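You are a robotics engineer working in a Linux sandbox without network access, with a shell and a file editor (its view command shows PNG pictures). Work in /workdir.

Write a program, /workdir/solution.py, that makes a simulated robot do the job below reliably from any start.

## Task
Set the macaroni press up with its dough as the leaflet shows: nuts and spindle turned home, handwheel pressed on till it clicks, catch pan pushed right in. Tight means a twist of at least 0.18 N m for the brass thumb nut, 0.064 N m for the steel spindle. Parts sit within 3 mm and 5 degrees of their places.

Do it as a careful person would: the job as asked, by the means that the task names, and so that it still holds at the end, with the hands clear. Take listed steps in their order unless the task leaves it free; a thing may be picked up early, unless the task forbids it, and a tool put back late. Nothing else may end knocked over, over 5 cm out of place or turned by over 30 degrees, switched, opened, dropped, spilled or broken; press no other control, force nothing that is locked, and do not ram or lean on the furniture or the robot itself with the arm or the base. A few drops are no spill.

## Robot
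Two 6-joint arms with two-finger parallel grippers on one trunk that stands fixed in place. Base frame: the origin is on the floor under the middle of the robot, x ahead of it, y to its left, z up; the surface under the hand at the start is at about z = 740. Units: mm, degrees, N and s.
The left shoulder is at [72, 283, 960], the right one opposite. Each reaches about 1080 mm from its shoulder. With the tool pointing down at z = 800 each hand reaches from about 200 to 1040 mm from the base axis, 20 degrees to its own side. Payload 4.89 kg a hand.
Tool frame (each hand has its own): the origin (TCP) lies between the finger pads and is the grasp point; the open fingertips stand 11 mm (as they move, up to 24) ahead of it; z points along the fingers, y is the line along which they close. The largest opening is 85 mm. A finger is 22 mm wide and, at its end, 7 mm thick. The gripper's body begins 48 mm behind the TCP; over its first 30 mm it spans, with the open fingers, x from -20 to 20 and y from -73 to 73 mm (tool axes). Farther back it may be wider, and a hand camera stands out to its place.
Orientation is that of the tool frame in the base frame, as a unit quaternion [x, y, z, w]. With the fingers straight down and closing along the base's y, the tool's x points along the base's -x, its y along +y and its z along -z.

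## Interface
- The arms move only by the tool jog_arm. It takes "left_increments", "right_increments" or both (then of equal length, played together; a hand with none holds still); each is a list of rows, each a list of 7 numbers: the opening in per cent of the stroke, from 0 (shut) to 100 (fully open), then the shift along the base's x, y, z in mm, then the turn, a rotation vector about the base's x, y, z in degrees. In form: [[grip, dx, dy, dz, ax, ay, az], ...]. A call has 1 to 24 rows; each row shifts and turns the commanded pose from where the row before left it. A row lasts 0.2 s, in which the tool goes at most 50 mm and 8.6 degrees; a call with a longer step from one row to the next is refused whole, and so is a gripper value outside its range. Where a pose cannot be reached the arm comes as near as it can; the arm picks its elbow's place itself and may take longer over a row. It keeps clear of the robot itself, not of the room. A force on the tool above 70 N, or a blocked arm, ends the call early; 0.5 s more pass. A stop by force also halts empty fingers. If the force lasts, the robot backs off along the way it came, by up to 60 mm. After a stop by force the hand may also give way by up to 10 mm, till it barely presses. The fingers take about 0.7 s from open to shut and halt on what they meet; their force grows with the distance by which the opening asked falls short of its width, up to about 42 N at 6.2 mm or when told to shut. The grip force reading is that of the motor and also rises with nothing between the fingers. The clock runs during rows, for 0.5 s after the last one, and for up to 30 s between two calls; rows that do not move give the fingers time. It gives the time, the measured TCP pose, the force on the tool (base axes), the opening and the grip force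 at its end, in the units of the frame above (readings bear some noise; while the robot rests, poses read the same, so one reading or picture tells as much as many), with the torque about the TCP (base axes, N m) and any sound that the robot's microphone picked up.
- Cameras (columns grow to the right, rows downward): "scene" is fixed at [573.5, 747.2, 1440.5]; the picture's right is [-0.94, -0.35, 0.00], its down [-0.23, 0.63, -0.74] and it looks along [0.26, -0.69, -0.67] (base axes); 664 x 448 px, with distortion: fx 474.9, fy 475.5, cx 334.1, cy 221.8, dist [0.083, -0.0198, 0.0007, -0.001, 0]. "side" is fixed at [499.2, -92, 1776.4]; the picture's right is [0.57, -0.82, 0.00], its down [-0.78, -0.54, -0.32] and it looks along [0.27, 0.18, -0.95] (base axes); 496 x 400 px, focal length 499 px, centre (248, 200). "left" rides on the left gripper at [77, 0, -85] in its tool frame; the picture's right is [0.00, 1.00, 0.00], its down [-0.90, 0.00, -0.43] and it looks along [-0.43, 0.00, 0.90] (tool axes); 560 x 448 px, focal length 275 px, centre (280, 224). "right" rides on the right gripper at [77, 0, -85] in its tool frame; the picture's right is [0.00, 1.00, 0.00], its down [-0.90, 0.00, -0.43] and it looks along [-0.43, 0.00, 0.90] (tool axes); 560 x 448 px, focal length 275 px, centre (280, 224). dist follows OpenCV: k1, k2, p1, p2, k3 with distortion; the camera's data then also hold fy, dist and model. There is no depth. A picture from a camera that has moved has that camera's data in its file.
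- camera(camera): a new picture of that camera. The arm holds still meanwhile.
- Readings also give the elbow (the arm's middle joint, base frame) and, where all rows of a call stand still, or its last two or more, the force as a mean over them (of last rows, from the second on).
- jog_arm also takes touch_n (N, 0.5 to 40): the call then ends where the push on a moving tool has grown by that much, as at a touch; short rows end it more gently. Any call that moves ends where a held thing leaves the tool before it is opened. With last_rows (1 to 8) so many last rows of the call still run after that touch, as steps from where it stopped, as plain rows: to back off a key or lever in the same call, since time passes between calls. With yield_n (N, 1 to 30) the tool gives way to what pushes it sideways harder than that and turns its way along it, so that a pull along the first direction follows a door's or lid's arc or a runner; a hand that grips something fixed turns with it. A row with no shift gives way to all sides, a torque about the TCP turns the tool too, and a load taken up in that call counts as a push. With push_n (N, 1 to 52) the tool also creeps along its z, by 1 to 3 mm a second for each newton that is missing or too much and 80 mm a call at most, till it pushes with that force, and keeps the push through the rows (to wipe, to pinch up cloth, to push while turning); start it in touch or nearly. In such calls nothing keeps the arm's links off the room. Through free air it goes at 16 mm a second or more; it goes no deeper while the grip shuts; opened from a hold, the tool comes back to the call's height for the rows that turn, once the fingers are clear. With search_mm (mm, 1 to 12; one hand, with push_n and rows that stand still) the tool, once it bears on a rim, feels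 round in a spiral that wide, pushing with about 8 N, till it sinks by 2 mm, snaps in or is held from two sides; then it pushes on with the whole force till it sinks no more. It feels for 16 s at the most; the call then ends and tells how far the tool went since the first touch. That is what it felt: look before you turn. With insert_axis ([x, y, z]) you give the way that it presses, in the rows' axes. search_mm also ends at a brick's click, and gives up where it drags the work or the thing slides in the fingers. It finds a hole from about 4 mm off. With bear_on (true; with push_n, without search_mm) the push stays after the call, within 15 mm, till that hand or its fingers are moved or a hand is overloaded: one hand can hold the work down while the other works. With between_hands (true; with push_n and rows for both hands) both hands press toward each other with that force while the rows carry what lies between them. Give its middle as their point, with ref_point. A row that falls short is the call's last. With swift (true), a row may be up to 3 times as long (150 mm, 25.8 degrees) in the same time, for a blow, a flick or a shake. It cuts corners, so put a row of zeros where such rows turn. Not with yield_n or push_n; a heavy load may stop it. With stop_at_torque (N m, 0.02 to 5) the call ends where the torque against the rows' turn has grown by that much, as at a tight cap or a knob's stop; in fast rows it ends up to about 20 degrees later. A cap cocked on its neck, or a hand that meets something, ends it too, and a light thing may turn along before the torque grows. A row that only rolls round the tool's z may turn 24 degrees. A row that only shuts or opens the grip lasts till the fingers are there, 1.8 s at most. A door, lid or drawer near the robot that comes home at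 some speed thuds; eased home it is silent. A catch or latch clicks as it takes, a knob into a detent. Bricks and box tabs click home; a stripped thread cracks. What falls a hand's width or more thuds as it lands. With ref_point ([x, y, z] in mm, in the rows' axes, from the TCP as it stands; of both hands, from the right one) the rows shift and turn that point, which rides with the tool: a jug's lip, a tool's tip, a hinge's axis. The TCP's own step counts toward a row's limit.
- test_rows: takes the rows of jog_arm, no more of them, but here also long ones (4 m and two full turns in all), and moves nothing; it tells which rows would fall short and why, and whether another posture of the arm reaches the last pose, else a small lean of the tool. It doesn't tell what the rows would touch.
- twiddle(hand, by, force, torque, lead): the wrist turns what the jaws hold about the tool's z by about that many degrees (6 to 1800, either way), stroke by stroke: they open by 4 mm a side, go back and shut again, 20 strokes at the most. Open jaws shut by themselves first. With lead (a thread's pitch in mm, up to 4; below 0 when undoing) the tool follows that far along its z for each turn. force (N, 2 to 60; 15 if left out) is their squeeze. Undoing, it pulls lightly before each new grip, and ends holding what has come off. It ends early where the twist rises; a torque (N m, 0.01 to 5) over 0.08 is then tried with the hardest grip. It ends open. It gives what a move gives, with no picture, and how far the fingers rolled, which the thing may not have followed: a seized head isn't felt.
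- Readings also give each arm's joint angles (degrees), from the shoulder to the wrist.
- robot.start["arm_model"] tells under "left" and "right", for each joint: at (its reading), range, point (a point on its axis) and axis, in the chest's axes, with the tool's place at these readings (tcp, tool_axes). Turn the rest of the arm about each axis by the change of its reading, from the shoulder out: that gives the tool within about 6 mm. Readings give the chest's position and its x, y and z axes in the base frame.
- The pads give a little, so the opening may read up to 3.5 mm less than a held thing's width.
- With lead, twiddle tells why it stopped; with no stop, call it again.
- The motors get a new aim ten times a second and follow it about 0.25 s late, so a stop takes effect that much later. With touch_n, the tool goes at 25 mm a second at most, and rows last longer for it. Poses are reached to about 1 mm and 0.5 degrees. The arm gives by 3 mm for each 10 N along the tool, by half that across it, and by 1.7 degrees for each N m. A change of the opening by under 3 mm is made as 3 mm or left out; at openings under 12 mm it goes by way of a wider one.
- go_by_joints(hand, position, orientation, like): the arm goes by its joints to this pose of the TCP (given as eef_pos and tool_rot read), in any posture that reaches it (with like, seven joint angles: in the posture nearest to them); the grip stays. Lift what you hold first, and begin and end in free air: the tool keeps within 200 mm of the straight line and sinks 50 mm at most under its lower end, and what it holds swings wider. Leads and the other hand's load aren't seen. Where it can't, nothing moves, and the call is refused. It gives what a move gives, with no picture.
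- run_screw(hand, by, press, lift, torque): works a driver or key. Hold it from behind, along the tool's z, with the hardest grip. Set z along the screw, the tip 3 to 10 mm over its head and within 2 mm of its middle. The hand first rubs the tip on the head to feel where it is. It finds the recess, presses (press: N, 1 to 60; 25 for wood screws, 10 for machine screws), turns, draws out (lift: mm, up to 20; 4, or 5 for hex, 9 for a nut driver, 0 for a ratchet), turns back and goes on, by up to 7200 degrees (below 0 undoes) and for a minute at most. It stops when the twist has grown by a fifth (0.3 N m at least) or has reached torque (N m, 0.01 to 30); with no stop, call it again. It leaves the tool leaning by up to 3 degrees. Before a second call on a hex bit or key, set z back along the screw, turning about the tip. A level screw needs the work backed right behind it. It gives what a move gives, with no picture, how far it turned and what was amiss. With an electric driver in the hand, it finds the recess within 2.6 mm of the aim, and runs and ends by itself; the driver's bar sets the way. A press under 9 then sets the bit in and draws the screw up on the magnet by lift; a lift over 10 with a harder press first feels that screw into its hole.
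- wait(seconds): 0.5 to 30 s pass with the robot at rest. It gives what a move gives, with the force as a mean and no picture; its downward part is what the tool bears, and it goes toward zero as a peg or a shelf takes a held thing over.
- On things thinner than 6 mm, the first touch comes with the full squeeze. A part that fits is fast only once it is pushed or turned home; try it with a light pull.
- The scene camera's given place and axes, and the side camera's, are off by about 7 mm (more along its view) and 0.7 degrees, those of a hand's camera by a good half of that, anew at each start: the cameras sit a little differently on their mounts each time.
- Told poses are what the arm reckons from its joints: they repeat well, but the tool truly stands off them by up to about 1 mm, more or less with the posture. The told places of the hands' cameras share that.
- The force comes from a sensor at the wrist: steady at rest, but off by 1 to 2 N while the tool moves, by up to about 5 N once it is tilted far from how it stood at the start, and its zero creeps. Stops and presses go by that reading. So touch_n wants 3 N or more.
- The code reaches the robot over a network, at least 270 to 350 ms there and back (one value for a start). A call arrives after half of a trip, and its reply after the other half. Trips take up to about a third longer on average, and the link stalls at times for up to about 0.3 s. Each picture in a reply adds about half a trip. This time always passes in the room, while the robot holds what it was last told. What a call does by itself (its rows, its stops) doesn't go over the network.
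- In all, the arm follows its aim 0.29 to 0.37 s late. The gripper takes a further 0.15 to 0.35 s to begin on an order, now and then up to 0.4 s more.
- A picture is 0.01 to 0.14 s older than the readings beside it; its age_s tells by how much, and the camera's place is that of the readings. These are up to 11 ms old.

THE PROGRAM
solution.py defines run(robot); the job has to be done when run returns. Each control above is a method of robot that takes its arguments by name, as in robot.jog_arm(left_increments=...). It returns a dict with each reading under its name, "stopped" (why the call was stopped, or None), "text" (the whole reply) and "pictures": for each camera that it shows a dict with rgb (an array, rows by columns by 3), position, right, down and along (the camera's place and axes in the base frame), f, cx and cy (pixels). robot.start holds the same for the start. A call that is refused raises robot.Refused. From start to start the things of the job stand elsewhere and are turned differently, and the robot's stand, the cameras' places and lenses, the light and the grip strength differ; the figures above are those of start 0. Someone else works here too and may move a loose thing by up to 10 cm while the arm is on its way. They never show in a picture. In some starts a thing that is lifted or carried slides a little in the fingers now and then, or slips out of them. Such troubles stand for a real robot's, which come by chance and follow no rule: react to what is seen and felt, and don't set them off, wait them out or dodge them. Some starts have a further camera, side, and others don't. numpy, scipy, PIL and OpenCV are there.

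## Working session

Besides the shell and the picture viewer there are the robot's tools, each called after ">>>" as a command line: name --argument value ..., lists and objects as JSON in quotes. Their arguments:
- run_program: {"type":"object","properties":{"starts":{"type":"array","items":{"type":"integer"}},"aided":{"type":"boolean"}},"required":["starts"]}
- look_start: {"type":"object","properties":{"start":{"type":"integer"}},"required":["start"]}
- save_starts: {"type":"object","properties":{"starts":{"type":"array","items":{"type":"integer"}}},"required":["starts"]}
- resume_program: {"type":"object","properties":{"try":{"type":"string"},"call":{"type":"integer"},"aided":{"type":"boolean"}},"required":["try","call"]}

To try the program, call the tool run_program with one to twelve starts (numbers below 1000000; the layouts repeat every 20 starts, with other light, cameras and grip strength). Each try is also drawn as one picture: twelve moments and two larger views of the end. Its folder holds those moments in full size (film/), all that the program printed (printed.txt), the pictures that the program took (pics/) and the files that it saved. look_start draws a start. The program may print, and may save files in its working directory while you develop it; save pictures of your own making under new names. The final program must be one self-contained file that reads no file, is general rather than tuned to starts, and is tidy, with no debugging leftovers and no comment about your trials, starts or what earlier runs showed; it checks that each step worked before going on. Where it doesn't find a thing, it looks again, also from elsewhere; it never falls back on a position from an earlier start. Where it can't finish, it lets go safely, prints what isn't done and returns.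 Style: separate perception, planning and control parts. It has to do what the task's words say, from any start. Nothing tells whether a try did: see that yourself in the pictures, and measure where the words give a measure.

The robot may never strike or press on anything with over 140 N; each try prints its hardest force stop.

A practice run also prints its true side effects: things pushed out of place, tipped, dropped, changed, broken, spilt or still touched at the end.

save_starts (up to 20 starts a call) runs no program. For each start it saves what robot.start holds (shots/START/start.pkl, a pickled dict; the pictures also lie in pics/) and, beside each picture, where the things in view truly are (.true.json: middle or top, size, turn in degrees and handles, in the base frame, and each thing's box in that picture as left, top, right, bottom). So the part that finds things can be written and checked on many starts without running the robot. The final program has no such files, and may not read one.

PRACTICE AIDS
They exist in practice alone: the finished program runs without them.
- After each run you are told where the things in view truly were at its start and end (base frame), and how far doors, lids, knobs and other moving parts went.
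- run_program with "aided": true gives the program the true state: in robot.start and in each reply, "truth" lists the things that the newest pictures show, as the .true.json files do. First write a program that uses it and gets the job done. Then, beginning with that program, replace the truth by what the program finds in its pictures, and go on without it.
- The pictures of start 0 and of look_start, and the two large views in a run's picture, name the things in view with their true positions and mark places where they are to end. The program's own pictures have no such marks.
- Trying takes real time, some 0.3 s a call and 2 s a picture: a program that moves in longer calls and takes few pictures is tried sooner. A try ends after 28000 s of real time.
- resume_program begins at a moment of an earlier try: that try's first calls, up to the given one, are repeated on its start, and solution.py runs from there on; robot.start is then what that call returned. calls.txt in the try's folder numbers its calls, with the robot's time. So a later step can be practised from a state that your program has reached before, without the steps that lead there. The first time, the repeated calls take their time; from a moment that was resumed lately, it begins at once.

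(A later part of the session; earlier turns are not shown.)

```bash
cd /workdir && ls && wc -l src/* && cat build.sh && cat src/a_geometry.py
```

```text
__pycache__
build.sh
cal.pkl
cal4_left.npy
cal4_right.npy
calib_off.py
collect.py
common.py
dev.py
ds.py
explore1.py
explore2.py
explore3.py
explore4.py
explore5.py
explore6.py
explore7.py
explore8.py
lay.py
lib0.py
pics
poses.pkl
poses2.pkl
runs
shots
solution.py
src
start0
t1.py
t10.py
t11.py
t12.py
t13.py
t2.py
t20.py
t21.py
t22.py
t23.py
t24.py
t25.py
t26.py
t27.py
t28.py
t3.py
t4.py
t5.py
t6.py
t7.py
t8.py
t9.py
tools.py
v
z_debug.py
  364 src/a_geometry.py
  323 src/b_perception.py
  288 src/c_planning.py
  533 src/d_control.py
 1508 total
#!/bin/bash
cd /workdir; cat src/[a-z]_*.py > solution.py
[ "$1" = final ] || cat z_debug.py >> solution.py
[ -n "$2" ] && cat $2 >> solution.py
python -m py_compile solution.py && echo built $(wc -l < solution.py)
"""Sets up the macaroni press as its leaflet shows.

The file has four parts: geometry (shapes of the things and of the hand), perception (model edges
fitted to the hand cameras' pictures), planning (choice of grasps that touch nothing else) and
control (arm moves and the steps of the job). Units: mm, degrees, N; poses are in the base frame.
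"""
from copy import copy
from dataclasses import dataclass, field
from functools import cached_property
from itertools import product

import cv2
import numpy as np
from scipy.spatial.transform import Rotation

# ======================================================================================
# Geometry
# ======================================================================================

TABLE, BOARD = 740.0, 749.0
UP = np.array([0.0, 0.0, 1.0])


def unit(v):
    v = np.asarray(v, float)
    return v / np.maximum(np.linalg.norm(v, axis=-1, keepdims=True), 1e-9)


def turn(vector):
    """Rotation matrix of a rotation vector in degrees."""
    return cv2.Rodrigues(np.radians(np.asarray(vector, float)))[0]


def turn_between(start, end):
    """Rotation vector, in degrees, that takes one orientation into another."""
    return Rotation.from_matrix(end @ start.T).as_rotvec(degrees=True)


def wrap(angle, period=360.0):
    return (angle + period / 2) % period - period / 2


def pointing_down(yaw=0.0, lean=0.0):
    """Tool orientation. At yaw 0 the camera is on the robot's side; lean > 0 swings the body over it."""
    return turn(UP * yaw) @ turn([0, -lean, 0]) @ np.diag([-1.0, 1.0, -1.0])


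@dataclass
class Pose:
    p: np.ndarray
    R: np.ndarray = field(default_factory=lambda: np.eye(3))

    def __post_init__(self):
        self.p = np.array(self.p, float)

    def __call__(self, points):
        return np.asarray(points, float) @ self.R.T + self.p

    def __matmul__(self, other):
        return Pose(self(other.p), self.R @ other.R)

    def inverse(self):
        return Pose(-self.R.T @ self.p, self.R.T)

    def shifted(self, by):
        return Pose(self.p + by, self.R)

    @property
    def axis(self):
        return self.R[:, 2]

    @property
    def yaw(self):
        return np.degrees(np.arctan2(self.R[1, 0], self.R[0, 0]))

    @property
    def tilt(self):
        return np.degrees(np.arccos(np.clip(self.R[2, 2], -1, 1)))


class Shape:
    """A body of boxes and round pieces along its z axis, with the edges that show in pictures."""

    def __init__(self, spacing=3.0):
        self.spacing = spacing
        self.boxes, self.rounds, self.outlines = [], [], []
        self.points, self.tangents = np.zeros((0, 3)), np.zeros((0, 3))

    def _add(self, points, tangents):
        self.points = np.vstack([self.points, points])
        self.tangents = np.vstack([self.tangents, np.broadcast_to(tangents, points.shape)])
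        return self

    def _stations(self, length):
        count = max(2, int(length / self.spacing))
        return ((np.arange(count) + 0.5) / count)[:, None]

    def line(self, start, end):
        start, end = np.array(start, float), np.array(end, float)
        return self._add(start + self._stations(np.linalg.norm(end - start)) * (end - start), unit(end - start))

    def polygon(self, corners, z):
        for start, end in zip(corners, np.roll(corners, -1, axis=0)):
            self.line([*start, z], [*end, z])
        return self

    def rectangle(self, x, y, z):
        return self.polygon([(x[0], y[0]), (x[1], y[0]), (x[1], y[1]), (x[0], y[1])], z)

    def circle(self, radius, z, at=(0, 0)):
        angle = 2 * np.pi * self._stations(max(2 * np.pi * radius, 12 * self.spacing))[:, 0]
        cos, sin, zero = np.cos(angle), np.sin(angle), 0 * angle
        return self._add(np.c_[at[0] + radius * cos, at[1] + radius * sin, zero + z], np.c_[-sin, cos, zero])

    def box(self, x, y, z):
        self.boxes.append(np.array([x, y, z], float).T)
        return self

    def round(self, radius, z, at=(0, 0), top_radius=None, rims=(1,), outline=True):
        radii = (radius, radius if top_radius is None else top_radius)
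        self.rounds.append((np.array(at, float), radii, z))
        if outline:
            self.outlines.append(self.rounds[-1])
        for end in rims:
            self.circle(radii[end], z[end], at)
        return self

    def lowest(self, R):
        """Height of the body's lowest point over its origin, in an orientation."""
        down = R[2]
        boxes = [np.minimum(low * down, high * down).sum() for low, high in self.boxes]
        rounds = [np.r_[at, h] @ down - r * np.hypot(*down[:2]) for at, radii, z in self.rounds for r, h in zip(radii, z)]
        return min(boxes + rounds)

    def distances(self, points):
        """Distances of points from each piece of the body, a row for a piece; below zero inside it."""
        beyond = [np.abs(points - (low + high) / 2) - (high - low) / 2 for low, high in self.boxes]
        beyond += [np.c_[np.linalg.norm(points[:, :2] - at, axis=1) - max(radii),
                         np.abs(points[:, 2] - np.mean(z)) - (z[1] - z[0]) / 2] for at, radii, z in self.rounds]
        return np.array([np.linalg.norm(np.maximum(by, 0), axis=1) + np.minimum(by.max(1), 0) for by in beyond])

    def hides(self, points, eye, margin=-0.3):
        """Which points the body hides from the eye (all in the body's frame)."""
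        ray = eye - points
        ray = np.where(np.abs(ray) < 1e-9, 1e-9, ray)
        hidden = np.zeros(len(points), bool)
        for low, high in self.boxes:
            a, b = (low - margin - points) / ray, (high + margin - points) / ray
            hidden |= np.maximum(np.minimum(a, b).max(1), 0) < np.minimum(np.maximum(a, b).min(1), 1)
        for at, radii, z in self.rounds:
            a, b = (z[0] - margin - points[:, 2]) / ray[:, 2], (z[1] + margin - points[:, 2]) / ray[:, 2]
            enter, leave = np.maximum(np.minimum(a, b), 0), np.minimum(np.maximum(a, b), 1)
            offset, flat = points[:, :2] - at, ray[:, :2]
            nearest = np.clip(-(offset * flat).sum(1) / (flat * flat).sum(1), enter, leave)
            radius = np.interp(points[:, 2] + nearest * ray[:, 2], z, radii)
            hidden |= (enter < leave) & (np.linalg.norm(offset + nearest[:, None] * flat, axis=1) < radius + margin)
        return hidden

    def edges(self, eye):
        """Points and directions of the edges that show from the eye (in the body's frame)."""
        points, tangents = [self.points], [self.tangents]
        for at, radii, z in self.outlines:
            way = eye[:2] - at
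            reach = radii[0] + (radii[1] - radii[0]) * (eye[2] - z[0]) / (z[1] - z[0])
            if np.linalg.norm(way) < abs(reach) + 1:
                continue
            for spread in np.arccos(reach / np.linalg.norm(way)) * np.array([-1, 1]):
                angle = np.arctan2(way[1], way[0]) + spread
                low, high = (np.r_[at + r * np.array([np.cos(angle), np.sin(angle)]), h] for r, h in zip(radii, z))
                points.append(low + self._stations(z[1] - z[0]) * (high - low))
                tangents.append(np.broadcast_to(unit(high - low), points[-1].shape))
        points, tangents = np.vstack(points), np.vstack(tangents)
        seen = ~self.hides(points, eye)
        return points[seen], tangents[seen]


def finger_reach(width):
    """How far the fingertips stand ahead of the TCP at an opening."""
    return np.sqrt(57.09 ** 2 - (width / 2 - 5) ** 2) - 32.54


def finger_hulls(width):
    """Corner sets, in the tool frame, of convex pieces that cover the fingers and their linkage."""
    tip, y = finger_reach(width), width / 2
    pieces = [(11.5, [(y, tip), (y + 8, tip), (y + 15, tip - 38), (y, tip - 38)]),
              (14.5, [(y - 2, tip - 37), (y + 15, tip - 37), (y + 21, tip - 56), (y - 2, tip - 50)]),
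              (20.0, [(y - 2, tip - 38), (y + 12, tip - 44), (19, -90), (6, -80)]),
              (14.0, [(y + 8, tip - 44), (y + 21, tip - 52), (0.13 * width + 62, -72), (0.13 * width + 62, -95),
                      (30, -100)])]
    return [np.array([(x * half, side * across, z) for x in (-1, 1) for across, z in corners])
            for half, corners in pieces for side in (-1, 1)]


def hand_spheres(width):
    """Rows of x, y, z and radius, in the tool frame, of balls that cover the hand."""
    tip, y, knuckle = finger_reach(width), width / 2, 0.13 * width + 48
    finger = [(x, y + 4, tip - back, 4.2) for x in (-7, 0, 7) for back in (4, 12)]
    for x in (-1, 1):
        finger += [(5 * x, y + 6, tip - 22, 6), (4 * x, y + 7.5, tip - 33, 8), (2 * x, y + 9, tip - 47, 13),
                   (6 * x, (y + 7 + knuckle) / 2, -58, 14), (6 * x, knuckle, -72, 14), (6 * x, knuckle, -88, 14)]
    finger += [(0, 20, -68, 20), (0, 18, -100, 36)]
    body = [(0, 0, -115, 40), (0, 0, -140, 42), (0, 0, -170, 48), (80, 0, -100, 22), (55, 0, -112, 18), (-43, 0, -102, 20)]
    return np.vstack([finger, np.multiply(finger, [1, -1, 1, 1]), body])


def pad_edges():
    """Edges of the fully open finger pads, in the tool frame."""
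    shape = Shape(2.5)
    for y in (-1, 1):
        shape.line((11, y * 44.3, -25), (11, y * 44.3, 5)).line((11, y * 49.5, -25), (11, y * 49.5, -3))
        shape.line((11, y * 44.8, -27), (11, y * 49, -27)).line((-6, y * 42.8, 10.4), (6, y * 42.8, 10.4))
        shape.line((-10.85, y * 42.8, -25), (-10.85, y * 42.8, 5))
    return shape


POST = 64.0


def stand_shape():
    """Origin on the table under the press's axis, x along the posts, the apron toward -y."""
    shape = Shape(4)
    for x, y, z in (((-94.4, 94.4), (-99.4, 59.5), (0, 13.4)), ((-82, 82), (-40.1, 40.1), (56, 66.2))):
        shape.box(x, y, z).rectangle(x, y, z[1])
    shape.circle(39.8, 70).circle(27.4, 70).circle(20.4, 66.3)
    for side in (-1, 1):
        shape.box(sorted((side * 50, side * 76)), (-36, 36), (14, 56))
        shape.round(7.8, (66, 168), at=(side * POST, 0)).round(3.95, (168, 194.6), at=(side * POST, 0))
    return shape


def bridge_shape():
    x, y = (-79.9, 79.9), (-14.8, 14.8)
    shape = Shape(3).box(x, y, (0, 14)).rectangle(x, y, 14.2).rectangle(x, y, 0.5).circle(6.2, 14)
    return shape.circle(4.2, 14, (POST, 0)).circle(4.2, 14, (-POST, 0))


def spindle_shape():
    corners = [turn(UP * angle)[:2, 1] * 12 for angle in range(0, 360, 60)]
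    shape = Shape(1.5).round(10.5, (61.3, 75.8), rims=(), outline=False).polygon(corners, 75.8).polygon(corners, 61.3)
    for corner in corners:
        shape.line([*corner, 61.3], [*corner, 75.8])
    return shape.round(5, (75.8, 86.7)).round(5, (0, 61.3), rims=())


def pan_shape():
    """Origin under the middle of the tray, the handle toward -y."""
    shape = Shape(2.5).box((-33, 33), (-33, 33), (0, 2.5)).box((-7.8, 7.8), (-69.8, -34.7), (7.8, 17.8))
    for wall in ((-34.6, -32.5), (32.5, 34.6)):
        shape.box(wall, (-34.6, 34.6), (0, 18.6)).box((-34.6, 34.6), wall, (0, 18.6))
    for side in turned(360, 90):
        for y, z in ((34.7, 18.6), (32.4, 18.7), (28.8, 2.6)):
            shape.line(side @ [5 - y, y, z], side @ [y - 5, y, z])
    for z in (7.8, 17.8):
        shape.line([-7.8, -37, z], [-7.8, -68, z]).line([7.8, -37, z], [7.8, -68, z])
        shape.line([-6, -69.8, z], [6, -69.8, z])
    return shape


def leaflet_shape():
    """The leaning sheet, with the origin on its lower edge below the red panel and z off its face."""
    return Shape(5).box((-364, 56), (0, 328), (-60, 0)).rectangle((-40.5, 40.5), (15, 81), 0).line(
        (-150, 0, 0), (56, 0, 0))


def ring(radius, z, count=8):
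    return np.array([turn(UP * 360 * i / count) @ [radius, 0, z] for i in range(count)])


def lattice(xs, ys, zs):
    return np.stack(np.meshgrid(xs, ys, zs, indexing="ij"), -1).reshape(-1, 3).astype(float)


def turned(period, step, base=np.eye(3)):
    return [turn(UP * yaw) @ base for yaw in np.arange(0, period, step)]


def tipped(*angles):
    """Orientations of a round part that leans by these angles, to any side."""
    return [R for angle in angles for R in turned(360, 45 if angle < 30 else 20, turn([0, angle, 0]))]


@dataclass(frozen=True)
class Grip:
    """A place where a part can be taken."""
    middle: tuple  # of the faces that the pads bear on
    width: float
    depth: float  # by which the fingertips pass the middle
    spins: range = range(0, 360, 15)  # the yaws of the tool that fit it


@dataclass(eq=False)
class Part:
    name: str
    shape: Shape
    patches: list  # (colour, points that show it), the most telling first
    rests: list  # the orientations in which it is looked for first
    fallen: list = ()  # and those in which it may lie after a fall
    height: float = 0
    grip: Grip = None  # for putting it in
    waist: Grip = None  # for standing it upright first, if that is another
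    reversible: bool = False


UPRIGHT = [np.eye(3)]
PADS = pad_edges()
HOLDER = Shape().round(17, (0, 30))
STAND = Part("stand", stand_shape(),
             [("red", lattice([-85, -30, 30, 85], [-90, -60, 52], [13])), ("red", lattice([-45, 45], [-30, 30], [66]))],
             turned(360, 6))
LEAFLET = Part("leaflet", leaflet_shape(),
               [("red", lattice([-33, -15, 15, 33], [22, 35, 74], [0])), ("plain", lattice([-48, 48], [8, 48, 72], [0]))],
               turned(360, 8, turn([55, 0, 0])))
DIE = Part("die", Shape(2).round(26.2, (0.2, 15.1), rims=(0, 1)), [("brass", ring(21, 11))],
           UPRIGHT + tipped(20), tipped(45, 90), 16, Grip((0, 0, 8), 53, 2), Grip((0, 0, 8), 53, 7))
BARREL = Part("barrel", Shape(2).round(29.7, (1, 75.3), rims=(0, 1)).circle(26.8, 75.3), [("shade", ring(17, 75))],
              UPRIGHT + tipped(10), tipped(90), 75, Grip((0, 0, 60), 60, 10), Grip((0, 0, 37), 60, 10), reversible=True)
DOUGH = Part("dough", Shape(2).round(23.1, (2, 27.5), top_radius=24, rims=(0,)).round(24, (27.5, 52.6), top_radius=23.1),
             [("dough", np.r_[ring(16, 9, 5), ring(16, 46, 5)])], UPRIGHT + tipped(15) + turned(180, 15, turn([90, 0, 0])),
             [], 55, Grip((0, 0, 48), 47, 6), Grip((0, 0, 27.5), 48, 8), reversible=True)
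PLUNGER = Part("plunger", Shape(2).round(25.9, (2, 17), rims=(0, 1)).round(11.7, (17, 28.4)),
               [("white", np.r_[ring(20, 14), ring(6, 26, 3)])],
               UPRIGHT + tipped(20), tipped(45, 90, 150), 29, Grip((0, 0, 23), 24, 4.5), Grip((0, 0, 9.5), 52, 7))
BRIDGE = Part("bridge", bridge_shape(), [("red", lattice([-74, -45, -20, 20, 45, 74], [-7, 7], [11]))],
              turned(180, 5), [], 14, Grip((0, 0, 7), 30, 4, range(0, 360, 180)))
NUT = Part("nut", Shape(1.5).round(13.6, (6, 16), rims=(0, 1)).circle(3.8, 16).round(8, (0, 6), rims=(0,)),
           [("brass", ring(9.5, 12))], UPRIGHT + tipped(25, 50), tipped(90, 180), 16, Grip((0, 0, 11), 28, 7))
SPINDLE = Part("spindle", spindle_shape(), [("steel", np.r_[ring(7, 76, 6), [[0, 0, 86]]])],
               turned(60, 15), tipped(84), 87, Grip((0, 0, 68), 21, 9, range(30, 360, 60)))
HANDWHEEL = Part("handwheel", Shape(2).round(27.6, (17.5, 23.6), rims=(0, 1)).round(12, (0, 17.5), rims=(0,)),
                 [("black", np.r_[ring(21, 21), ring(8, 21, 3)])],
                 UPRIGHT + tipped(25, 45), tipped(90, 180), 26, Grip((0, 0, 20.5), 56, 9.5))
PAN = Part("pan", pan_shape(),
           [("black", lattice([-3, 3], [-44, -53, -62], [15])), ("steel", lattice([-18, 0, 18], [-18, 0, 18], [8]))],
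           turned(360, 8), [], 20, Grip((0, -55, 13), 16, 6, range(90, 360, 180)))


@dataclass(frozen=True)
class Thread:
    pitch: float
    torque: float  # N m, to which it is tightened
    speed: float  # degrees in a row of a stroke


@dataclass(eq=False)
class Seat:
    """A part's place in the stand's frame, with two heights over it."""
    part: Part
    pose: Pose
    mouth: float = 0  # where the part would meet a rim if it were out of line
    rest: float = 0  # to where it is lowered
    thread: Thread = None


SEATS = [  # in the leaflet's order
    Seat(DIE, Pose([0, 0, 66]), 4),
    Seat(BARREL, Pose([0, 0, 70]), 12),
    Seat(DOUGH, Pose([0, 0, 82]), 63, 23),
    Seat(PLUNGER, Pose([0, 0, 137]), 8),
    Seat(BRIDGE, Pose([0, 0, 168]), 27),
    Seat(NUT, Pose([POST, 0, 182]), 13, 7, Thread(1.25, 0.28, 20)),
    Seat(NUT, Pose([-POST, 0, 182]), 13, 7, Thread(1.25, 0.28, 20)),
    Seat(SPINDLE, Pose([0, 0, 166.5]), 15.5, 13, Thread(4, 0.125, 10)),
    Seat(HANDWHEEL, Pose([0, 0, 242]), 11, 2)]
PAN_HOME = Seat(PAN, Pose([0, 0, 14]))
```

```bash
cd /workdir && cat src/b_perception.py
```

```text
# ======================================================================================
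# Perception
# ======================================================================================

NOMINAL_MOUNT = Pose([77.1, 0.0, -85.15], turn([0, -25.52, 0]) @ turn([0, 0, 90]))

# Ranges of log(green), log(red / green) and log(green / blue), each less that of the table.
COLOURS = dict(
    table=((-0.9, 0.2), (-0.06, 0.09), (-0.1, 0.12)),
    wood=((-0.9, 0.15), (0.09, 0.35), (0.2, 0.6)),
    plain=((-0.9, 0.5), (-0.1, 0.2), (-0.2, 0.25)),
    white=((-0.2, 0.5), (-0.12, 0.05), (-0.2, 0.02)),
    dough=((-0.35, 0.3), (-0.06, 0.115), (0.13, 0.6)),
    brass=((-1.6, 0.4), (-0.15, 0.8), (0.68, 3)),
    red=((-3, 0), (0.5, 2), (-0.2, 0.55)),
    black=((-3, -0.7), (-0.2, 0.3), (-0.3, 0.2)),
    shade=((-4, -0.55), (-0.1, 0.5), (-0.2, 0.7)),
    steel=((-1.1, -0.12), (-0.1, 0.3), (-0.15, 0.24)))


class Camera:
    """A hand camera: where it sits on the tool, as far as that is known."""

    def __init__(self):
        self.mount = NOMINAL_MOUNT


def told_tool_pose(picture):
    axes = np.column_stack([picture["right"], picture["down"], picture["along"]])
    return Pose(picture["position"], Rotation.from_matrix(axes).as_matrix()) @ NOMINAL_MOUNT.inverse()


class View:
    """A picture with the tool pose that it was taken from."""

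    def __init__(self, picture, camera, width):
        self.camera = camera
        self.tool = told_tool_pose(picture)
        self.f, self.centre = picture["f"], np.array([picture["cx"], picture["cy"]]) - 0.5
        self.rgb = picture["rgb"]
        self.image = cv2.GaussianBlur(self.rgb.astype(np.float32), (0, 0), 0.6)
        self.free = self._unhidden_by_hand(width)
        self._colours = {}

    @property
    def eye(self):
        return self.tool @ self.camera.mount

    def _unhidden_by_hand(self, width):
        hand = np.zeros(self.rgb.shape[:2], np.uint8)
        for corners in finger_hulls(width):
            ahead = self.camera.mount.inverse()(corners)
            pixels = ahead[:, :2] / np.maximum(ahead[:, 2:], 5) * self.f + self.centre
            cv2.fillConvexPoly(hand, cv2.convexHull(pixels.astype(np.int32)), 1)
        hand[-55:] = hand[0] = hand[:, 0] = hand[:, -1] = 1
        return cv2.dilate(hand, np.ones((9, 9), np.uint8)) == 0

    @cached_property
    def _tones(self):
        red, green, blue = np.log(self.image + 8).transpose(2, 0, 1)
        tones = np.stack([green, red - green, green - blue], -1)
        pale = self.free & (green > 4.35) & (red > blue) & (tones[..., 1] < 0.22) & (tones[..., 2] < 0.33)
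        return tones - np.median(tones[pale if pale.any() else self.free], axis=0)

    def colour(self, name):
        """How well each pixel has a colour, from 0 to 1."""
        if name not in self._colours:
            low, high = np.array(COLOURS[name]).T
            inside = np.minimum(self._tones - low, high - self._tones) / [0.12, 0.04, 0.04]
            self._colours[name] = np.clip(0.5 + inside, 0, 1).prod(2).astype(np.float32)
        return self._colours[name]

    @cached_property
    def grain(self):
        """Cosine and sine of twice the direction across the nearby edge, fading where there is none."""
        du, dv = (cv2.Sobel(self.image, cv2.CV_32F, *order, scale=1 / 8) for order in ((1, 0), (0, 1)))
        uu, vv, uv = (cv2.GaussianBlur(product.sum(2), (0, 0), 1.3) for product in (du * du, dv * dv, du * dv))
        return np.stack([uu - vv, 2 * uv], -1) / (uu + vv + 40)[..., None]

    def hint(self, name):
        """Where a thing of this colour may be: the colour close by and an edge not far off."""
        edge = cv2.dilate((np.linalg.norm(self.grain, axis=2) > 0.5) * self.free.view(np.uint8), np.ones((61, 61)))
        return cv2.dilate(self.colour(name) * self.free, np.ones((9, 9))) * edge

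    def project(self, points):
        ahead = self.eye.inverse()(points)
        return ahead[..., :2] / np.maximum(ahead[..., 2:], 1) * self.f + self.centre

    def shows(self, pixels):
        size = np.array(self.free.shape[::-1])
        index = np.clip(np.rint(pixels), 0, size - 1).astype(int)
        return self.free[index[..., 1], index[..., 0]]

    def sample(self, pixels, image=None):
        """Interpolated values at a two-dimensional array of pixels."""
        return np.concatenate([cv2.remap(self.image if image is None else image, rows.astype(np.float32), None,
                                         cv2.INTER_LINEAR, borderMode=cv2.BORDER_REPLICATE)
                               for rows in np.array_split(pixels, 1 + len(pixels) // 30000)])

    def on_plane(self, pixels, z):
        """Where the rays through pixels meet a level plane."""
        eye = self.eye
        pixels = np.asarray(pixels, float)
        rays = np.concatenate([(pixels - self.centre) / self.f, np.ones_like(pixels[..., :1])], -1) @ eye.R.T
        return eye.p + rays * (z - eye.p[2]) / np.minimum(rays[..., 2:], -1e-3)


def expected_edges(view, shape, pose, covers=()):
    """Edge points of a placed shape that a view should show, their pixels and the edges' normals there."""
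    eye = view.eye.p
    points, tangents = shape.edges(pose.inverse()(eye))
    points, tangents = pose(points), tangents @ pose.R.T
    pixels = view.project(points)
    seen = view.shows(pixels) | (shape is PADS)
    for cover, at in covers:
        seen &= ~cover.hides(at.inverse()(points), at.inverse()(eye), margin=1.0)
    along = unit(view.project(points + 0.5 * tangents) - pixels)
    return points[seen], pixels[seen], np.c_[-along[:, 1], along[:, 0]][seen]


def nearest_edges(view, pixels, normals, reach):
    """Looks along each normal for the picture's edge; gives its offset in pixels and how clear it is."""
    if not len(pixels):
        return np.zeros(0), np.zeros(0)
    steps = np.arange(-np.ceil(reach) - 2, np.ceil(reach) + 2.1, 0.5)
    line = pixels[:, None] + steps[None, :, None] * normals[:, None]
    aside = np.c_[normals[:, 1], -normals[:, 0]][:, None]
    profile = sum(view.sample(line + shift * aside) for shift in (-1, 0, 1)) / 3
    slope = np.linalg.norm(profile[:, 2:] - profile[:, :-2], axis=2)
    before, here, after, steps = slope[:, :-2], slope[:, 1:-1], slope[:, 2:], steps[2:-2]
    merit = np.sqrt(here) * np.exp(-(steps / reach) ** 2) * (here >= before) * (here > after)
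    rows, best = np.arange(len(pixels)), merit.argmax(1)
    before, here, after = before[rows, best], here[rows, best], after[rows, best]
    offset = steps[best] + 0.25 * (before - after) / np.minimum(before - 2 * here + after, -1e-6)
    clear = np.where(merit[rows, best] > 0, here ** 2 / (here ** 2 + 8.0 ** 2), 0)
    return np.where(clear > 0, offset, 0), clear


def edge_equations(view, shape, pose, reach, covers=()):
    """One row an edge point: how it moves with the pose (6), with the mount (6), its offset and its clarity."""
    points, pixels, normals = expected_edges(view, shape, pose, covers)
    eye = view.eye
    ahead = eye.inverse()(points)
    pull = np.c_[normals, -(normals * ahead[:, :2]).sum(1) / ahead[:, 2]] * view.f / ahead[:, 2:] @ eye.R.T
    by_pose = np.c_[pull, np.cross(points - pose.p, pull)] * (shape is not PADS)
    by_mount = -np.c_[pull @ view.tool.R, np.cross(points - eye.p, pull) @ view.tool.R]
    return np.column_stack([by_pose, by_mount, *nearest_edges(view, pixels, normals, reach)])


def robust_step(equations, reach, strayed, slack):
    """Least-squares step that ignores stray edges and is drawn back to the first guess."""
    jacobian, offset, clear = equations[:, :len(slack)], equations[:, -2], equations[:, -1]
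    stiffness, step = 1 / slack ** 2, np.zeros(len(slack))
    for scale in (0.6 * reach, 0.4 * reach, 0.3 * reach):
        weight = clear / (1 + ((offset - jacobian @ step) / scale) ** 2) / max(1, reach / 2) ** 2
        step = np.linalg.solve(jacobian.T * weight @ jacobian + np.diag(stiffness),
                               jacobian.T @ (weight * offset) - stiffness * strayed)
    return step


def six(shift, degrees):
    return np.r_[np.broadcast_to(shift, 3), np.radians(np.broadcast_to(degrees, 3))]


def gap(start, end):
    return six(end.p - start.p, turn_between(start.R, end.R))


def stepped(pose, step):
    return Pose(pose.p + step[:3], turn(np.degrees(step[3:])) @ pose.R)


def fit(views, shape, guess, slack, reaches=(6, 4, 3, 2, 2, 1.5, 1.5), covers=()):
    """Moves a shape until its edges lie on those of the pictures; gives the pose and the share of edges found."""
    pose, support = guess, 0.0
    for reach in reaches:
        equations = np.vstack([edge_equations(view, shape, pose, reach, covers) for view in views])
        if len(equations) < 8:
            return guess, 0.0
        support = np.mean(equations[:, -1] * np.exp(-equations[:, -2] ** 2 / 2))
        pose = stepped(pose, robust_step(equations, reach, gap(guess, pose), slack))
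    return pose, support


def calibrate(camera, views, guess, covers=()):
    """Fits the camera's mount and the stand's pose to views of the stand taken with open fingers."""
    pose, slack = guess, np.r_[six([10, 10, 0.3], [0.02, 0.02, 5]), six(2, 0.15)]
    for i, reach in enumerate((12, 10, 8, 6, 4, 3, 2, 4, 3, 2, 1.5, 1.5)):
        equations = [edge_equations(view, STAND.shape, pose, reach, covers) for view in views]
        if i > 6:
            equations += [edge_equations(view, PADS, view.tool, reach) for view in views]
        step = robust_step(np.vstack(equations), reach,
                           np.r_[gap(guess, pose), gap(NOMINAL_MOUNT, camera.mount)], slack)
        pose, camera.mount = stepped(pose, step[:6]), stepped(camera.mount, step[6:])
    return fit(views, STAND.shape, pose, slack[:6], (1.5,), covers)


@dataclass
class Sighting:
    part: Part
    pose: Pose
    score: float

    @property
    def middle(self):
        return self.pose([0, 0, self.part.height / 2])


def seen_mean(views, points, value):
    """Mean of value(view, pixels) over the points of each row and the views that show them."""
    total = count = 0
    for view in views:
        pixels = view.project(points)
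        seen = view.shows(pixels)
        total, count = total + (value(view, pixels) * seen).sum(1), count + seen.sum(1)
    return total / np.maximum(count, 0.8 * points.shape[1])


def has_colour(views, points, name):
    return seen_mean(views, points, lambda view, pixels: view.sample(pixels, view.colour(name)))


def colour_match(views, part, origins, R):
    return np.min([has_colour(views, origins[:, None] + points @ R.T, name) for name, points in part.patches], axis=0)


def edge_match(views, part, origins, R, count):
    """Rough agreement of the part's upper edges with the pictures, for many places at once."""
    points, tangents = part.shape.edges(R[2] * 1e4 + 1)
    chosen = np.linspace(0, len(points) - 1, count).astype(int)
    points, tangents = origins[:, None] + points[chosen] @ R.T, tangents[chosen] @ R.T

    def agreement(view, pixels):
        du, dv = unit(view.project(points + tangents) - pixels).transpose(2, 0, 1)
        grain = view.sample(pixels, view.grain)
        return grain[..., 0] * (dv * dv - du * du) - grain[..., 1] * 2 * du * dv

    return seen_mean(views, points, agreement)


def likely_poses(views, part, cells, rests, count):
    """The best poses of a part that rests with its most telling patch over one of the cells."""
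    name, patch = part.patches[0]
    hints = [(view, view.hint(name)) for view in views]
    found, hinted = [], {}
    for R in rests:
        anchor = R @ patch.mean(0)
        lift = 0 if part is LEAFLET else -part.shape.lowest(R)
        height = round(lift + anchor[2])
        if height not in hinted:
            above = cells[:, None] + UP * height
            hinted[height] = cells[np.max([view.sample(view.project(above), hint)[:, 0] for view, hint in hints], 0) > 0.5]
        origins = hinted[height] + [-anchor[0], -anchor[1], lift]
        if not len(origins):
            continue
        colour = np.sqrt(colour_match(views, part, origins, R))
        best = np.flatnonzero(colour > 0.55)
        for samples, keep in ((11, 400), (40, 40)):
            score = colour[best] * edge_match(views, part, origins[best], R, samples) if len(best) else np.zeros(0)
            best, score = best[np.argsort(-score)[:keep]], np.sort(score)[::-1]
        found += [Sighting(part, Pose(origin, R), value) for origin, value in zip(origins[best], score)]
    kept = []
    for sighting in sorted(found, key=lambda s: -s.score):
        rivals = [other for other in kept if np.linalg.norm(other.middle - sighting.middle) < 20]
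        if len(rivals) < 3 and not any(np.allclose(other.pose.R, sighting.pose.R) for other in rivals):
            kept.append(sighting)
            if len(kept) == count:
                break
    return [sighting.pose for sighting in kept]


def refine(views, part, guess, slack, reaches=(5, 4, 3, 2, 2, 1.5, 1.5), covers=()):
    pose, support = fit(views, part.shape, guess, slack, reaches, covers)
    return Sighting(part, pose, support * np.sqrt(colour_match(views, part, pose.p[None], pose.R)[0]))


def search(views, part, cells, rests=None, count=6):
    """Sightings of a part over the cells, one for each place, the best first."""
    slack = six([6, 6, 0.3], [0.02, 0.02, 5]) if part in (STAND, LEAFLET) else six(4, 8)
    sightings = [refine(views, part, guess, slack) for guess in likely_poses(views, part, cells, rests or part.rests, count)]
    kept = []
    for sighting in sorted(sightings, key=lambda s: -s.score):
        if all(np.linalg.norm(other.middle - sighting.middle) > 20 for other in kept):
            kept.append(sighting)
    return kept


def levelled(R):
    """The nearest upright orientation."""
    return turn(unit(np.cross(R[:, 2], UP)) * Pose(UP, R).tilt) @ R


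def examine(views, rough):
    """Settles from close views how a part rests: upright on the table or a board, or else leaning."""
    part, upright = rough.part, levelled(rough.pose.R)
    top = np.r_[rough.pose([0, 0, 0.8 * part.height])[:2], 0]

    def resting(R, ground):
        return Pose(top - R[:, 2] * [1, 1, 0] * 0.8 * part.height + UP * (ground - part.shape.lowest(R)), R)

    level = [refine(views, part, resting(upright, z), six([4, 4, 0.2], [0.01, 0.01, 8])) for z in (BOARD, TABLE)]
    guesses = [rough.pose] + [resting(turn(axis[:, 0] * 11) @ upright, TABLE) for axis in turned(360, 90, upright)]
    leaning = [refine(views, part, guess, six(4, 8)) for guess in guesses]
    level, leaning = (max(sightings, key=lambda seen: seen.score) for sightings in (level, leaning))
    return leaning if leaning.score > level.score + 0.07 else level


def held_pose(view, part, expected, pivot):
    """A held part's pose in the tool frame: it may have slid between the pads or swung about them."""
    view = copy(view)
    view.tool = Pose(np.zeros(3))
    unmoved = fit([view], part.shape, expected, six([0.4, 0.3, 0.4], 0.3), (2, 1.5, 1.5))
    guesses = [Pose(pivot + UP * slide, turn([0, swing, 0])) @ expected.shifted(-pivot)
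               for slide, swing in ((0, 0), (5, 0), (0, -9), (0, 9))]
    moved = max((fit([view], part.shape, guess, six([2, 0.3, 3], [0.3, 4, 0.3]), (7, 5, 3, 2, 1.5, 1.5))
                 for guess in guesses), key=lambda fitted: fitted[1])
    return moved if moved[1] > unmoved[1] + 0.1 else (expected, unmoved[1])


def seat_check(view, part, pose, covers):
    return True
```

```bash
cd /workdir && cat src/c_planning.py
```

```text
# ======================================================================================
# Planning
# ======================================================================================

HIGHEST = 1055.0  # of the TCP, so that the wrist stays under the shelf
STANDOFF = 50.0  # from here a hand has its last look at a part
CLEAR = 0.03  # the risk of a pose that is well away from everything
STILL = np.zeros((1, 3))
WAY_UP = UP * np.array([[0], [15], [35], [70], [120]])
PAN_LAID = Pose([0, -52, 14])  # in the stand's frame: the pan's nose is between the rails
PAN_LIFT = 11.0  # it is carried there over the rails and under the deck


class Chain:
    """An arm's joints, as the robot describes them."""

    def __init__(self, start, side):
        model = start["arm_model"][side]
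        chest = Pose(start["chest position"], np.transpose(start["chest axes"]))
        self.home, self.limits, points, axes = (np.delete(model[key], 2, 0) for key in ("at", "range", "point", "axis"))
        self.points, self.axes = chest(points), unit(axes @ chest.R.T)
        self.tool = chest @ Pose(model["tcp"], np.transpose(model["tool_axes"]))
        self.sense = np.sign(self.axes[5] @ self.tool.axis)

    def _forward(self, angles):
        moved, points, axes = Pose(np.zeros(3)), [], []
        for angle, point, axis in zip(angles - self.home[:5], self.points, self.axes):
            points.append(moved(point))
            axes.append(moved.R @ axis)
            R = turn(axis * angle)
            moved = moved @ Pose(point - R @ point, R)
        return moved @ self.tool, np.array(points), np.array(axes)

    def posture(self, pose):
        """The wrist's roll about the tool's z and balls that cover the forearm; None if out of reach."""
        angles = self.home[:5]
        for _ in range(15):
            tool, points, axes = self._forward(angles)
            error = np.r_[pose.p - tool.p, 300 * (pose.axis - tool.axis)]
            if np.abs(error).max() < 1:
                break
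            step = np.linalg.lstsq(np.c_[np.cross(axes, tool.p - points), 300 * np.cross(axes, tool.axis)].T, error)[0]
            angles = angles + np.degrees(step) / max(1, np.abs(step).max() / 0.5)
        else:
            return None
        roll = wrap(self.sense * self.home[5] + turn_between(tool.R, pose.R) @ tool.axis)
        if abs(roll) > 168 or np.any(angles < self.limits[:5, 0] + 12) or np.any(angles > self.limits[:5, 1] - 12):
            return None
        joints = [points[2], points[3], points[4], tool([0, 0, -242]), tool([0, 0, -190])]
        centres = np.vstack([np.linspace(a, b, 1 + int(np.linalg.norm(b - a) / 40)) for a, b in zip(joints, joints[1:])])
        return roll, np.c_[centres, np.full(len(centres), 52)]


class Scene:
    """What is known of the things on the table."""

    def __init__(self):
        self.stand = self.leaflet = self.holder = None
        self.loose = []  # sightings
        self.seated = []
        self.views = []  # from high up, for what the models leave out

    def press(self):
        pieces = [(seat.part.shape, self.stand @ seat.pose) for seat in self.seated]
        return [(STAND.shape, self.stand)] + pieces if self.stand else []

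    def note(self, seen):
        """Enters a sighting in place of those that it contradicts."""
        self.loose = [other for other in self.loose if np.linalg.norm(other.middle - seen.middle) > 22] + [seen]

    def forget(self, seen):
        self.loose = [other for other in self.loose if other is not seen]

    def solids(self, but=None):
        others = [(LEAFLET.shape, self.leaflet), (HOLDER, self.holder)]
        others += [(seen.part.shape, seen.pose) for seen in self.loose if seen is not but]
        return self.press() + [(shape, pose) for shape, pose in others if pose]

    def cells(self, xs, ys):
        """Places on the table and on the boards where a loose part may be."""
        cells = lattice(xs, ys, [TABLE, BOARD])
        for shape, pose in ((STAND.shape, self.stand), (LEAFLET.shape, self.leaflet)):
            if pose:
                cells = cells[shape.distances(pose.inverse()(cells + UP * 5)).min(0) > 5]
        return cells

    def ground(self, points):
        """Height of the table, or of a board if one is there or may be."""
        around = (points * [1, 1, 0] + UP * BOARD)[:, None] + ring(5, 0, 4)
        bare = has_colour(self.views, around, "table") > 4 * has_colour(self.views, around, "wood") + 0.2
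        return np.where(bare, TABLE, BOARD)

    def doubt(self, points):
        """Share of the points that pictures show, but never against bare table or board."""
        shown = free = np.zeros(len(points), bool)
        for view in self.views:
            pixels = view.project(points[:, None])
            bare = view.sample(pixels, view.colour("table")) + view.sample(pixels, view.colour("wood")) > 0.4
            shown, free = shown | view.shows(pixels)[:, 0], free | (view.shows(pixels) & bare)[:, 0]
        return np.mean(shown & ~free)

    def risk(self, chain, pose, hand, shifts=STILL, but=None):
        """How near an arm comes to things as its tool is shifted from a pose: 0 far off, 1 or more touching."""
        posture = chain.posture(pose)
        if posture is None:
            return np.inf
        balls = np.vstack([np.c_[pose(hand[:, :3]), hand[:, 3]], posture[1]])
        centres, radii = (balls[:, :3] + shifts[:, None]).reshape(-1, 3), np.tile(balls[:, 3], len(shifts))
        risk = sum(np.exp(-((shape.distances(at.inverse()(centres)) - radii) / (2 + radii / 5)).min(1)).sum()
                   for shape, at in self.solids(but))
        bottoms = centres[:, 2] - radii
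        low, bulky = bottoms < BOARD + 20, (bottoms < TABLE + 130) & (radii > 15)
        if low.any():
            risk += np.exp(-((bottoms[low] - self.ground(centres[low])) / (1 + radii[low] / 8)).min())
        if bulky.any():
            risk += 0.2 * self.doubt(centres[bulky] - UP * radii[bulky, None])
        return risk

    def cost(self, chain, pose, *sweep, roll=0):
        """The risk, and a little more for a wrist that is far from a roll."""
        risk = self.risk(chain, pose, *sweep)
        return risk + 0.05 * ((chain.posture(pose)[0] - roll) / 120) ** 2 if risk < np.inf else risk


@dataclass
class Grasp:
    part: Part
    grip: Grip
    hold: Pose  # the tool in the part's frame
    lean: float  # of the tool from the part's axis
    spare: float  # by how much the fingers are opened beyond the part's width
    tool: Pose  # where the part is taken

    @property
    def opening(self):
        return self.grip.width + self.spare

    @property
    def hand(self):
        return np.vstack([hand_spheres(self.grip.width), hand_spheres(self.opening)])

    @property
    def load(self):
        """The hand with the part in it."""
        points = self.hold.inverse()(self.part.shape.edges(np.array([1e4, 0, 0]))[0][::4])
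        return np.vstack([hand_spheres(self.grip.width), np.c_[points, np.full(len(points), 12)]])


def way_out(pose):
    """Shifts of a hand that rises, or backs off along its fingers and rises from there."""
    back = -pose.axis * np.array([[12], [28], [STANDOFF]])
    return np.vstack([WAY_UP, back, back[-1] + WAY_UP[2:]])


def lean_cost(pose):
    return 0.25 * (np.degrees(np.arccos(np.clip(-pose.axis[2], -1, 1))) / 45) ** 3


def cheapest(options, dear):
    """The least cost and its thing among (cost, thing) pairs, where dear(thing) adds to the cost."""
    least, best = np.inf, None
    for cost, thing in sorted(options, key=lambda option: option[0]):
        if cost >= least:
            break
        cost += dear(thing)
        if cost < least:
            least, best = cost, thing
    return least, best


def grasps(seen, grip, leans):
    """The grasps of a sighted part, each with its cost for a leaning tool, a shallow grip and tight fingers."""
    part = seen.part
    for at in [seen.pose] + [seen.pose @ Pose(UP * part.height, turn([180, 0, 0]))] * part.reversible:
        for spin, lean, short in product(grip.spins, leans, (0, 3, 6)):
            R = pointing_down(spin, lean)
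            hold = Pose(grip.middle + R[:, 2] * (grip.depth - short - finger_reach(grip.width)), R)
            cost = lean_cost(at @ hold) + 0.025 * short ** 2
            if cost < 1.2:
                yield cost, Grasp(part, grip, hold, lean, 20, at @ hold)
                yield cost + 0.15, Grasp(part, grip, hold, lean, 10, at @ hold)


def plan_grasp(scene, chain, seen):
    """A straight grasp or, where that is hard to make, a leaning one to stand the part upright with."""
    part = seen.part
    options = list(grasps(seen, part.grip, [0]))
    if seen.pose.tilt > 12:
        for cost, grasp in grasps(seen, part.waist or part.grip, (-45, -30, -15, 15, 30, 45)):
            hand = grasp.hand
            underhang = (hand[:, 3] - grasp.hold(hand[:, :3])[:, 2]).max()
            options.append((cost + 0.3 + lean_cost(grasp.hold) + np.exp(underhang / 1.5), grasp))
    return cheapest(options, lambda grasp: scene.cost(chain, grasp.tool, grasp.hand, way_out(grasp.tool), seen))


def plan_pan_entry(scene, chain, grasp, but=None):
    """Where the held pan comes down before the deck: straight, or with its handle swung aside."""
    handle = np.vstack([grasp.hand, [*grasp.hold.inverse()([0, -64, 13]), 9]])
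    options = []
    for yaw in (0, -12, 12, -24, 24):
        R = turn(UP * yaw)
        options.append((abs(yaw) / 200, Pose([0, -47 - 35 * abs(R[1, 0]), PAN_LAID.p[2] + PAN_LIFT] - R[:, 1] * 35, R)))
    return cheapest(options, lambda entry: scene.cost(chain, scene.stand @ entry @ grasp.hold, handle, WAY_UP, but))


def plan_pan_grasp(scene, chain, seen):
    """A grasp of the pan's handle with which it can also be laid between the rails."""
    def dear(grasp):
        cost = scene.cost(chain, grasp.tool, grasp.hand, way_out(grasp.tool), seen)
        cost += scene.cost(chain, scene.stand @ PAN_LAID @ grasp.hold, grasp.hand, WAY_UP, seen)
        return cost + plan_pan_entry(scene, chain, grasp, seen)[0] if cost < 5 else cost + 5

    return cheapest(grasps(seen, PAN.grip, range(-40, 41, 5)), dear)


def plan_pan_turn(scene, chain, seen):
    """After how many parts the pan is laid ready: after all, unless the press would then bar the arm's way."""
    costs = {}
    for count in (len(SEATS), 7, 1):
        later = copy(scene)
        later.seated = SEATS[:count]
        later.loose = [other for other in scene.loose if other.part not in [seat.part for seat in later.seated]]
        costs[count] = plan_pan_grasp(later, chain, seen)[0]
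        if costs[count] < 0.6:
            break
    return min(costs, key=costs.get)


def plan_pan_push(scene, chain, way):
    """The pose in which shut fingers end when they have pushed the pan's handle in by a given way."""
    options, out = [], -scene.stand.R[:, 1]
    for spin, sideways, outward, aside in product(range(0, 360, 90), range(-40, 41, 10), range(0, 41, 10), (0, -9, 9)):
        R = turn([outward, 0, 0]) @ turn([0, sideways, 0]) @ pointing_down(spin)
        x, y, z = (lattice([-11, 11], [-8, 8], [finger_reach(0)]) @ R.T).T
        tool = scene.stand @ Pose([aside - x.mean(), -70 - y.max(), 19 - z.min()], R)
        options.append((lean_cost(tool) + abs(aside) / 40, tool))
    sweep = np.vstack([out * np.arange(0, way, 20)[:, None], out * way + WAY_UP, out * 15 + WAY_UP])
    return cheapest(options, lambda tool: scene.cost(chain, tool, hand_spheres(0), sweep))


def plan_seating(scene, chain, grasp, seat):
    """Where a held part is lowered to, turned so that the hand keeps clearest; a screw's has room to turn."""
    options = [(0, seat.pose @ Pose(UP * seat.rest, turn(UP * spin))) for spin in grasp.grip.spins]
    hand = np.vstack([hand_spheres(grasp.grip.width + spare) for spare in (0, 14)])
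    return cheapest(options, lambda pose: scene.cost(chain, scene.stand @ pose @ grasp.hold, hand, WAY_UP,
                                                     roll=-110 if seat.thread else 0))


def free_spots(scene, near):
    """Bare, flat places to stand a part on, the nearest first."""
    spots = lattice(np.arange(480, 800, 15), near[1] + np.arange(-200, 201, 15), [TABLE, BOARD])
    around = spots[:, None] + np.r_[ring(38, 0, 12), ring(18, 0, 6)]
    bare = np.where(spots[:, 2] == TABLE, *(has_colour(scene.views, around, name) for name in ("table", "wood")))
    room = np.min([shape.distances(at.inverse()(spots + UP * 8)).min(0) for shape, at in scene.solids()], axis=0)
    cost = 4 * (1 - bare) + np.exp((40 - room) / 15) + np.linalg.norm(spots - near, axis=1) / 500
    return spots[np.argsort(cost)[:12]]


def plan_put_down(scene, chain, grasp):
    """Where, and how turned, a part in a leaning hand is stood upright."""
    spots = [scene.holder.p] if grasp.part is SPINDLE else free_spots(scene, grasp.tool.p)
    options = [(0.02 * rank, Pose(spot, R)) for rank, spot in enumerate(spots) for R in turned(360, 30)]
    return cheapest(options, lambda pose: scene.cost(chain, pose @ grasp.hold, grasp.hand, way_out(pose @ grasp.hold)))


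def plan_look(scene, chain, position, R):
    """The lowest clear pose at or over a position."""
    poses = [Pose([*position[:2], z], R) for z in np.arange(position[2], HIGHEST, 15)]
    return next((pose for pose in poses if scene.risk(chain, pose, hand_spheres(95)) < CLEAR),
                Pose([*position[:2], HIGHEST], R))


def between(start, end, roll, share):
    """A pose on the way from one to another along which the tool rolls by the given angle."""
    swing = turn_between(start.R, end.R @ turn(-UP * roll))
    return Pose(start.p + share * (end.p - start.p), turn(share * swing) @ start.R @ turn(UP * share * roll))


def plan_route(scene, chain, start, end, roll, hand):
    """The two corners of a way that rises no higher than it needs to, crosses over and comes down."""
    for z in np.r_[np.arange(max(start.p[2], end.p[2]), HIGHEST, 20), max(HIGHEST, end.p[2])]:
        corners = [pose.shifted(UP * (z - pose.p[2])) for pose in (start, end)]
        count = 2 + int(max(np.linalg.norm(corners[1].p - corners[0].p) / 25, abs(roll) / 15))
        if all(scene.risk(chain, between(*corners, roll, share), hand) < 3 * CLEAR for share in np.linspace(0, 1, count)):
            break
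    return corners
```

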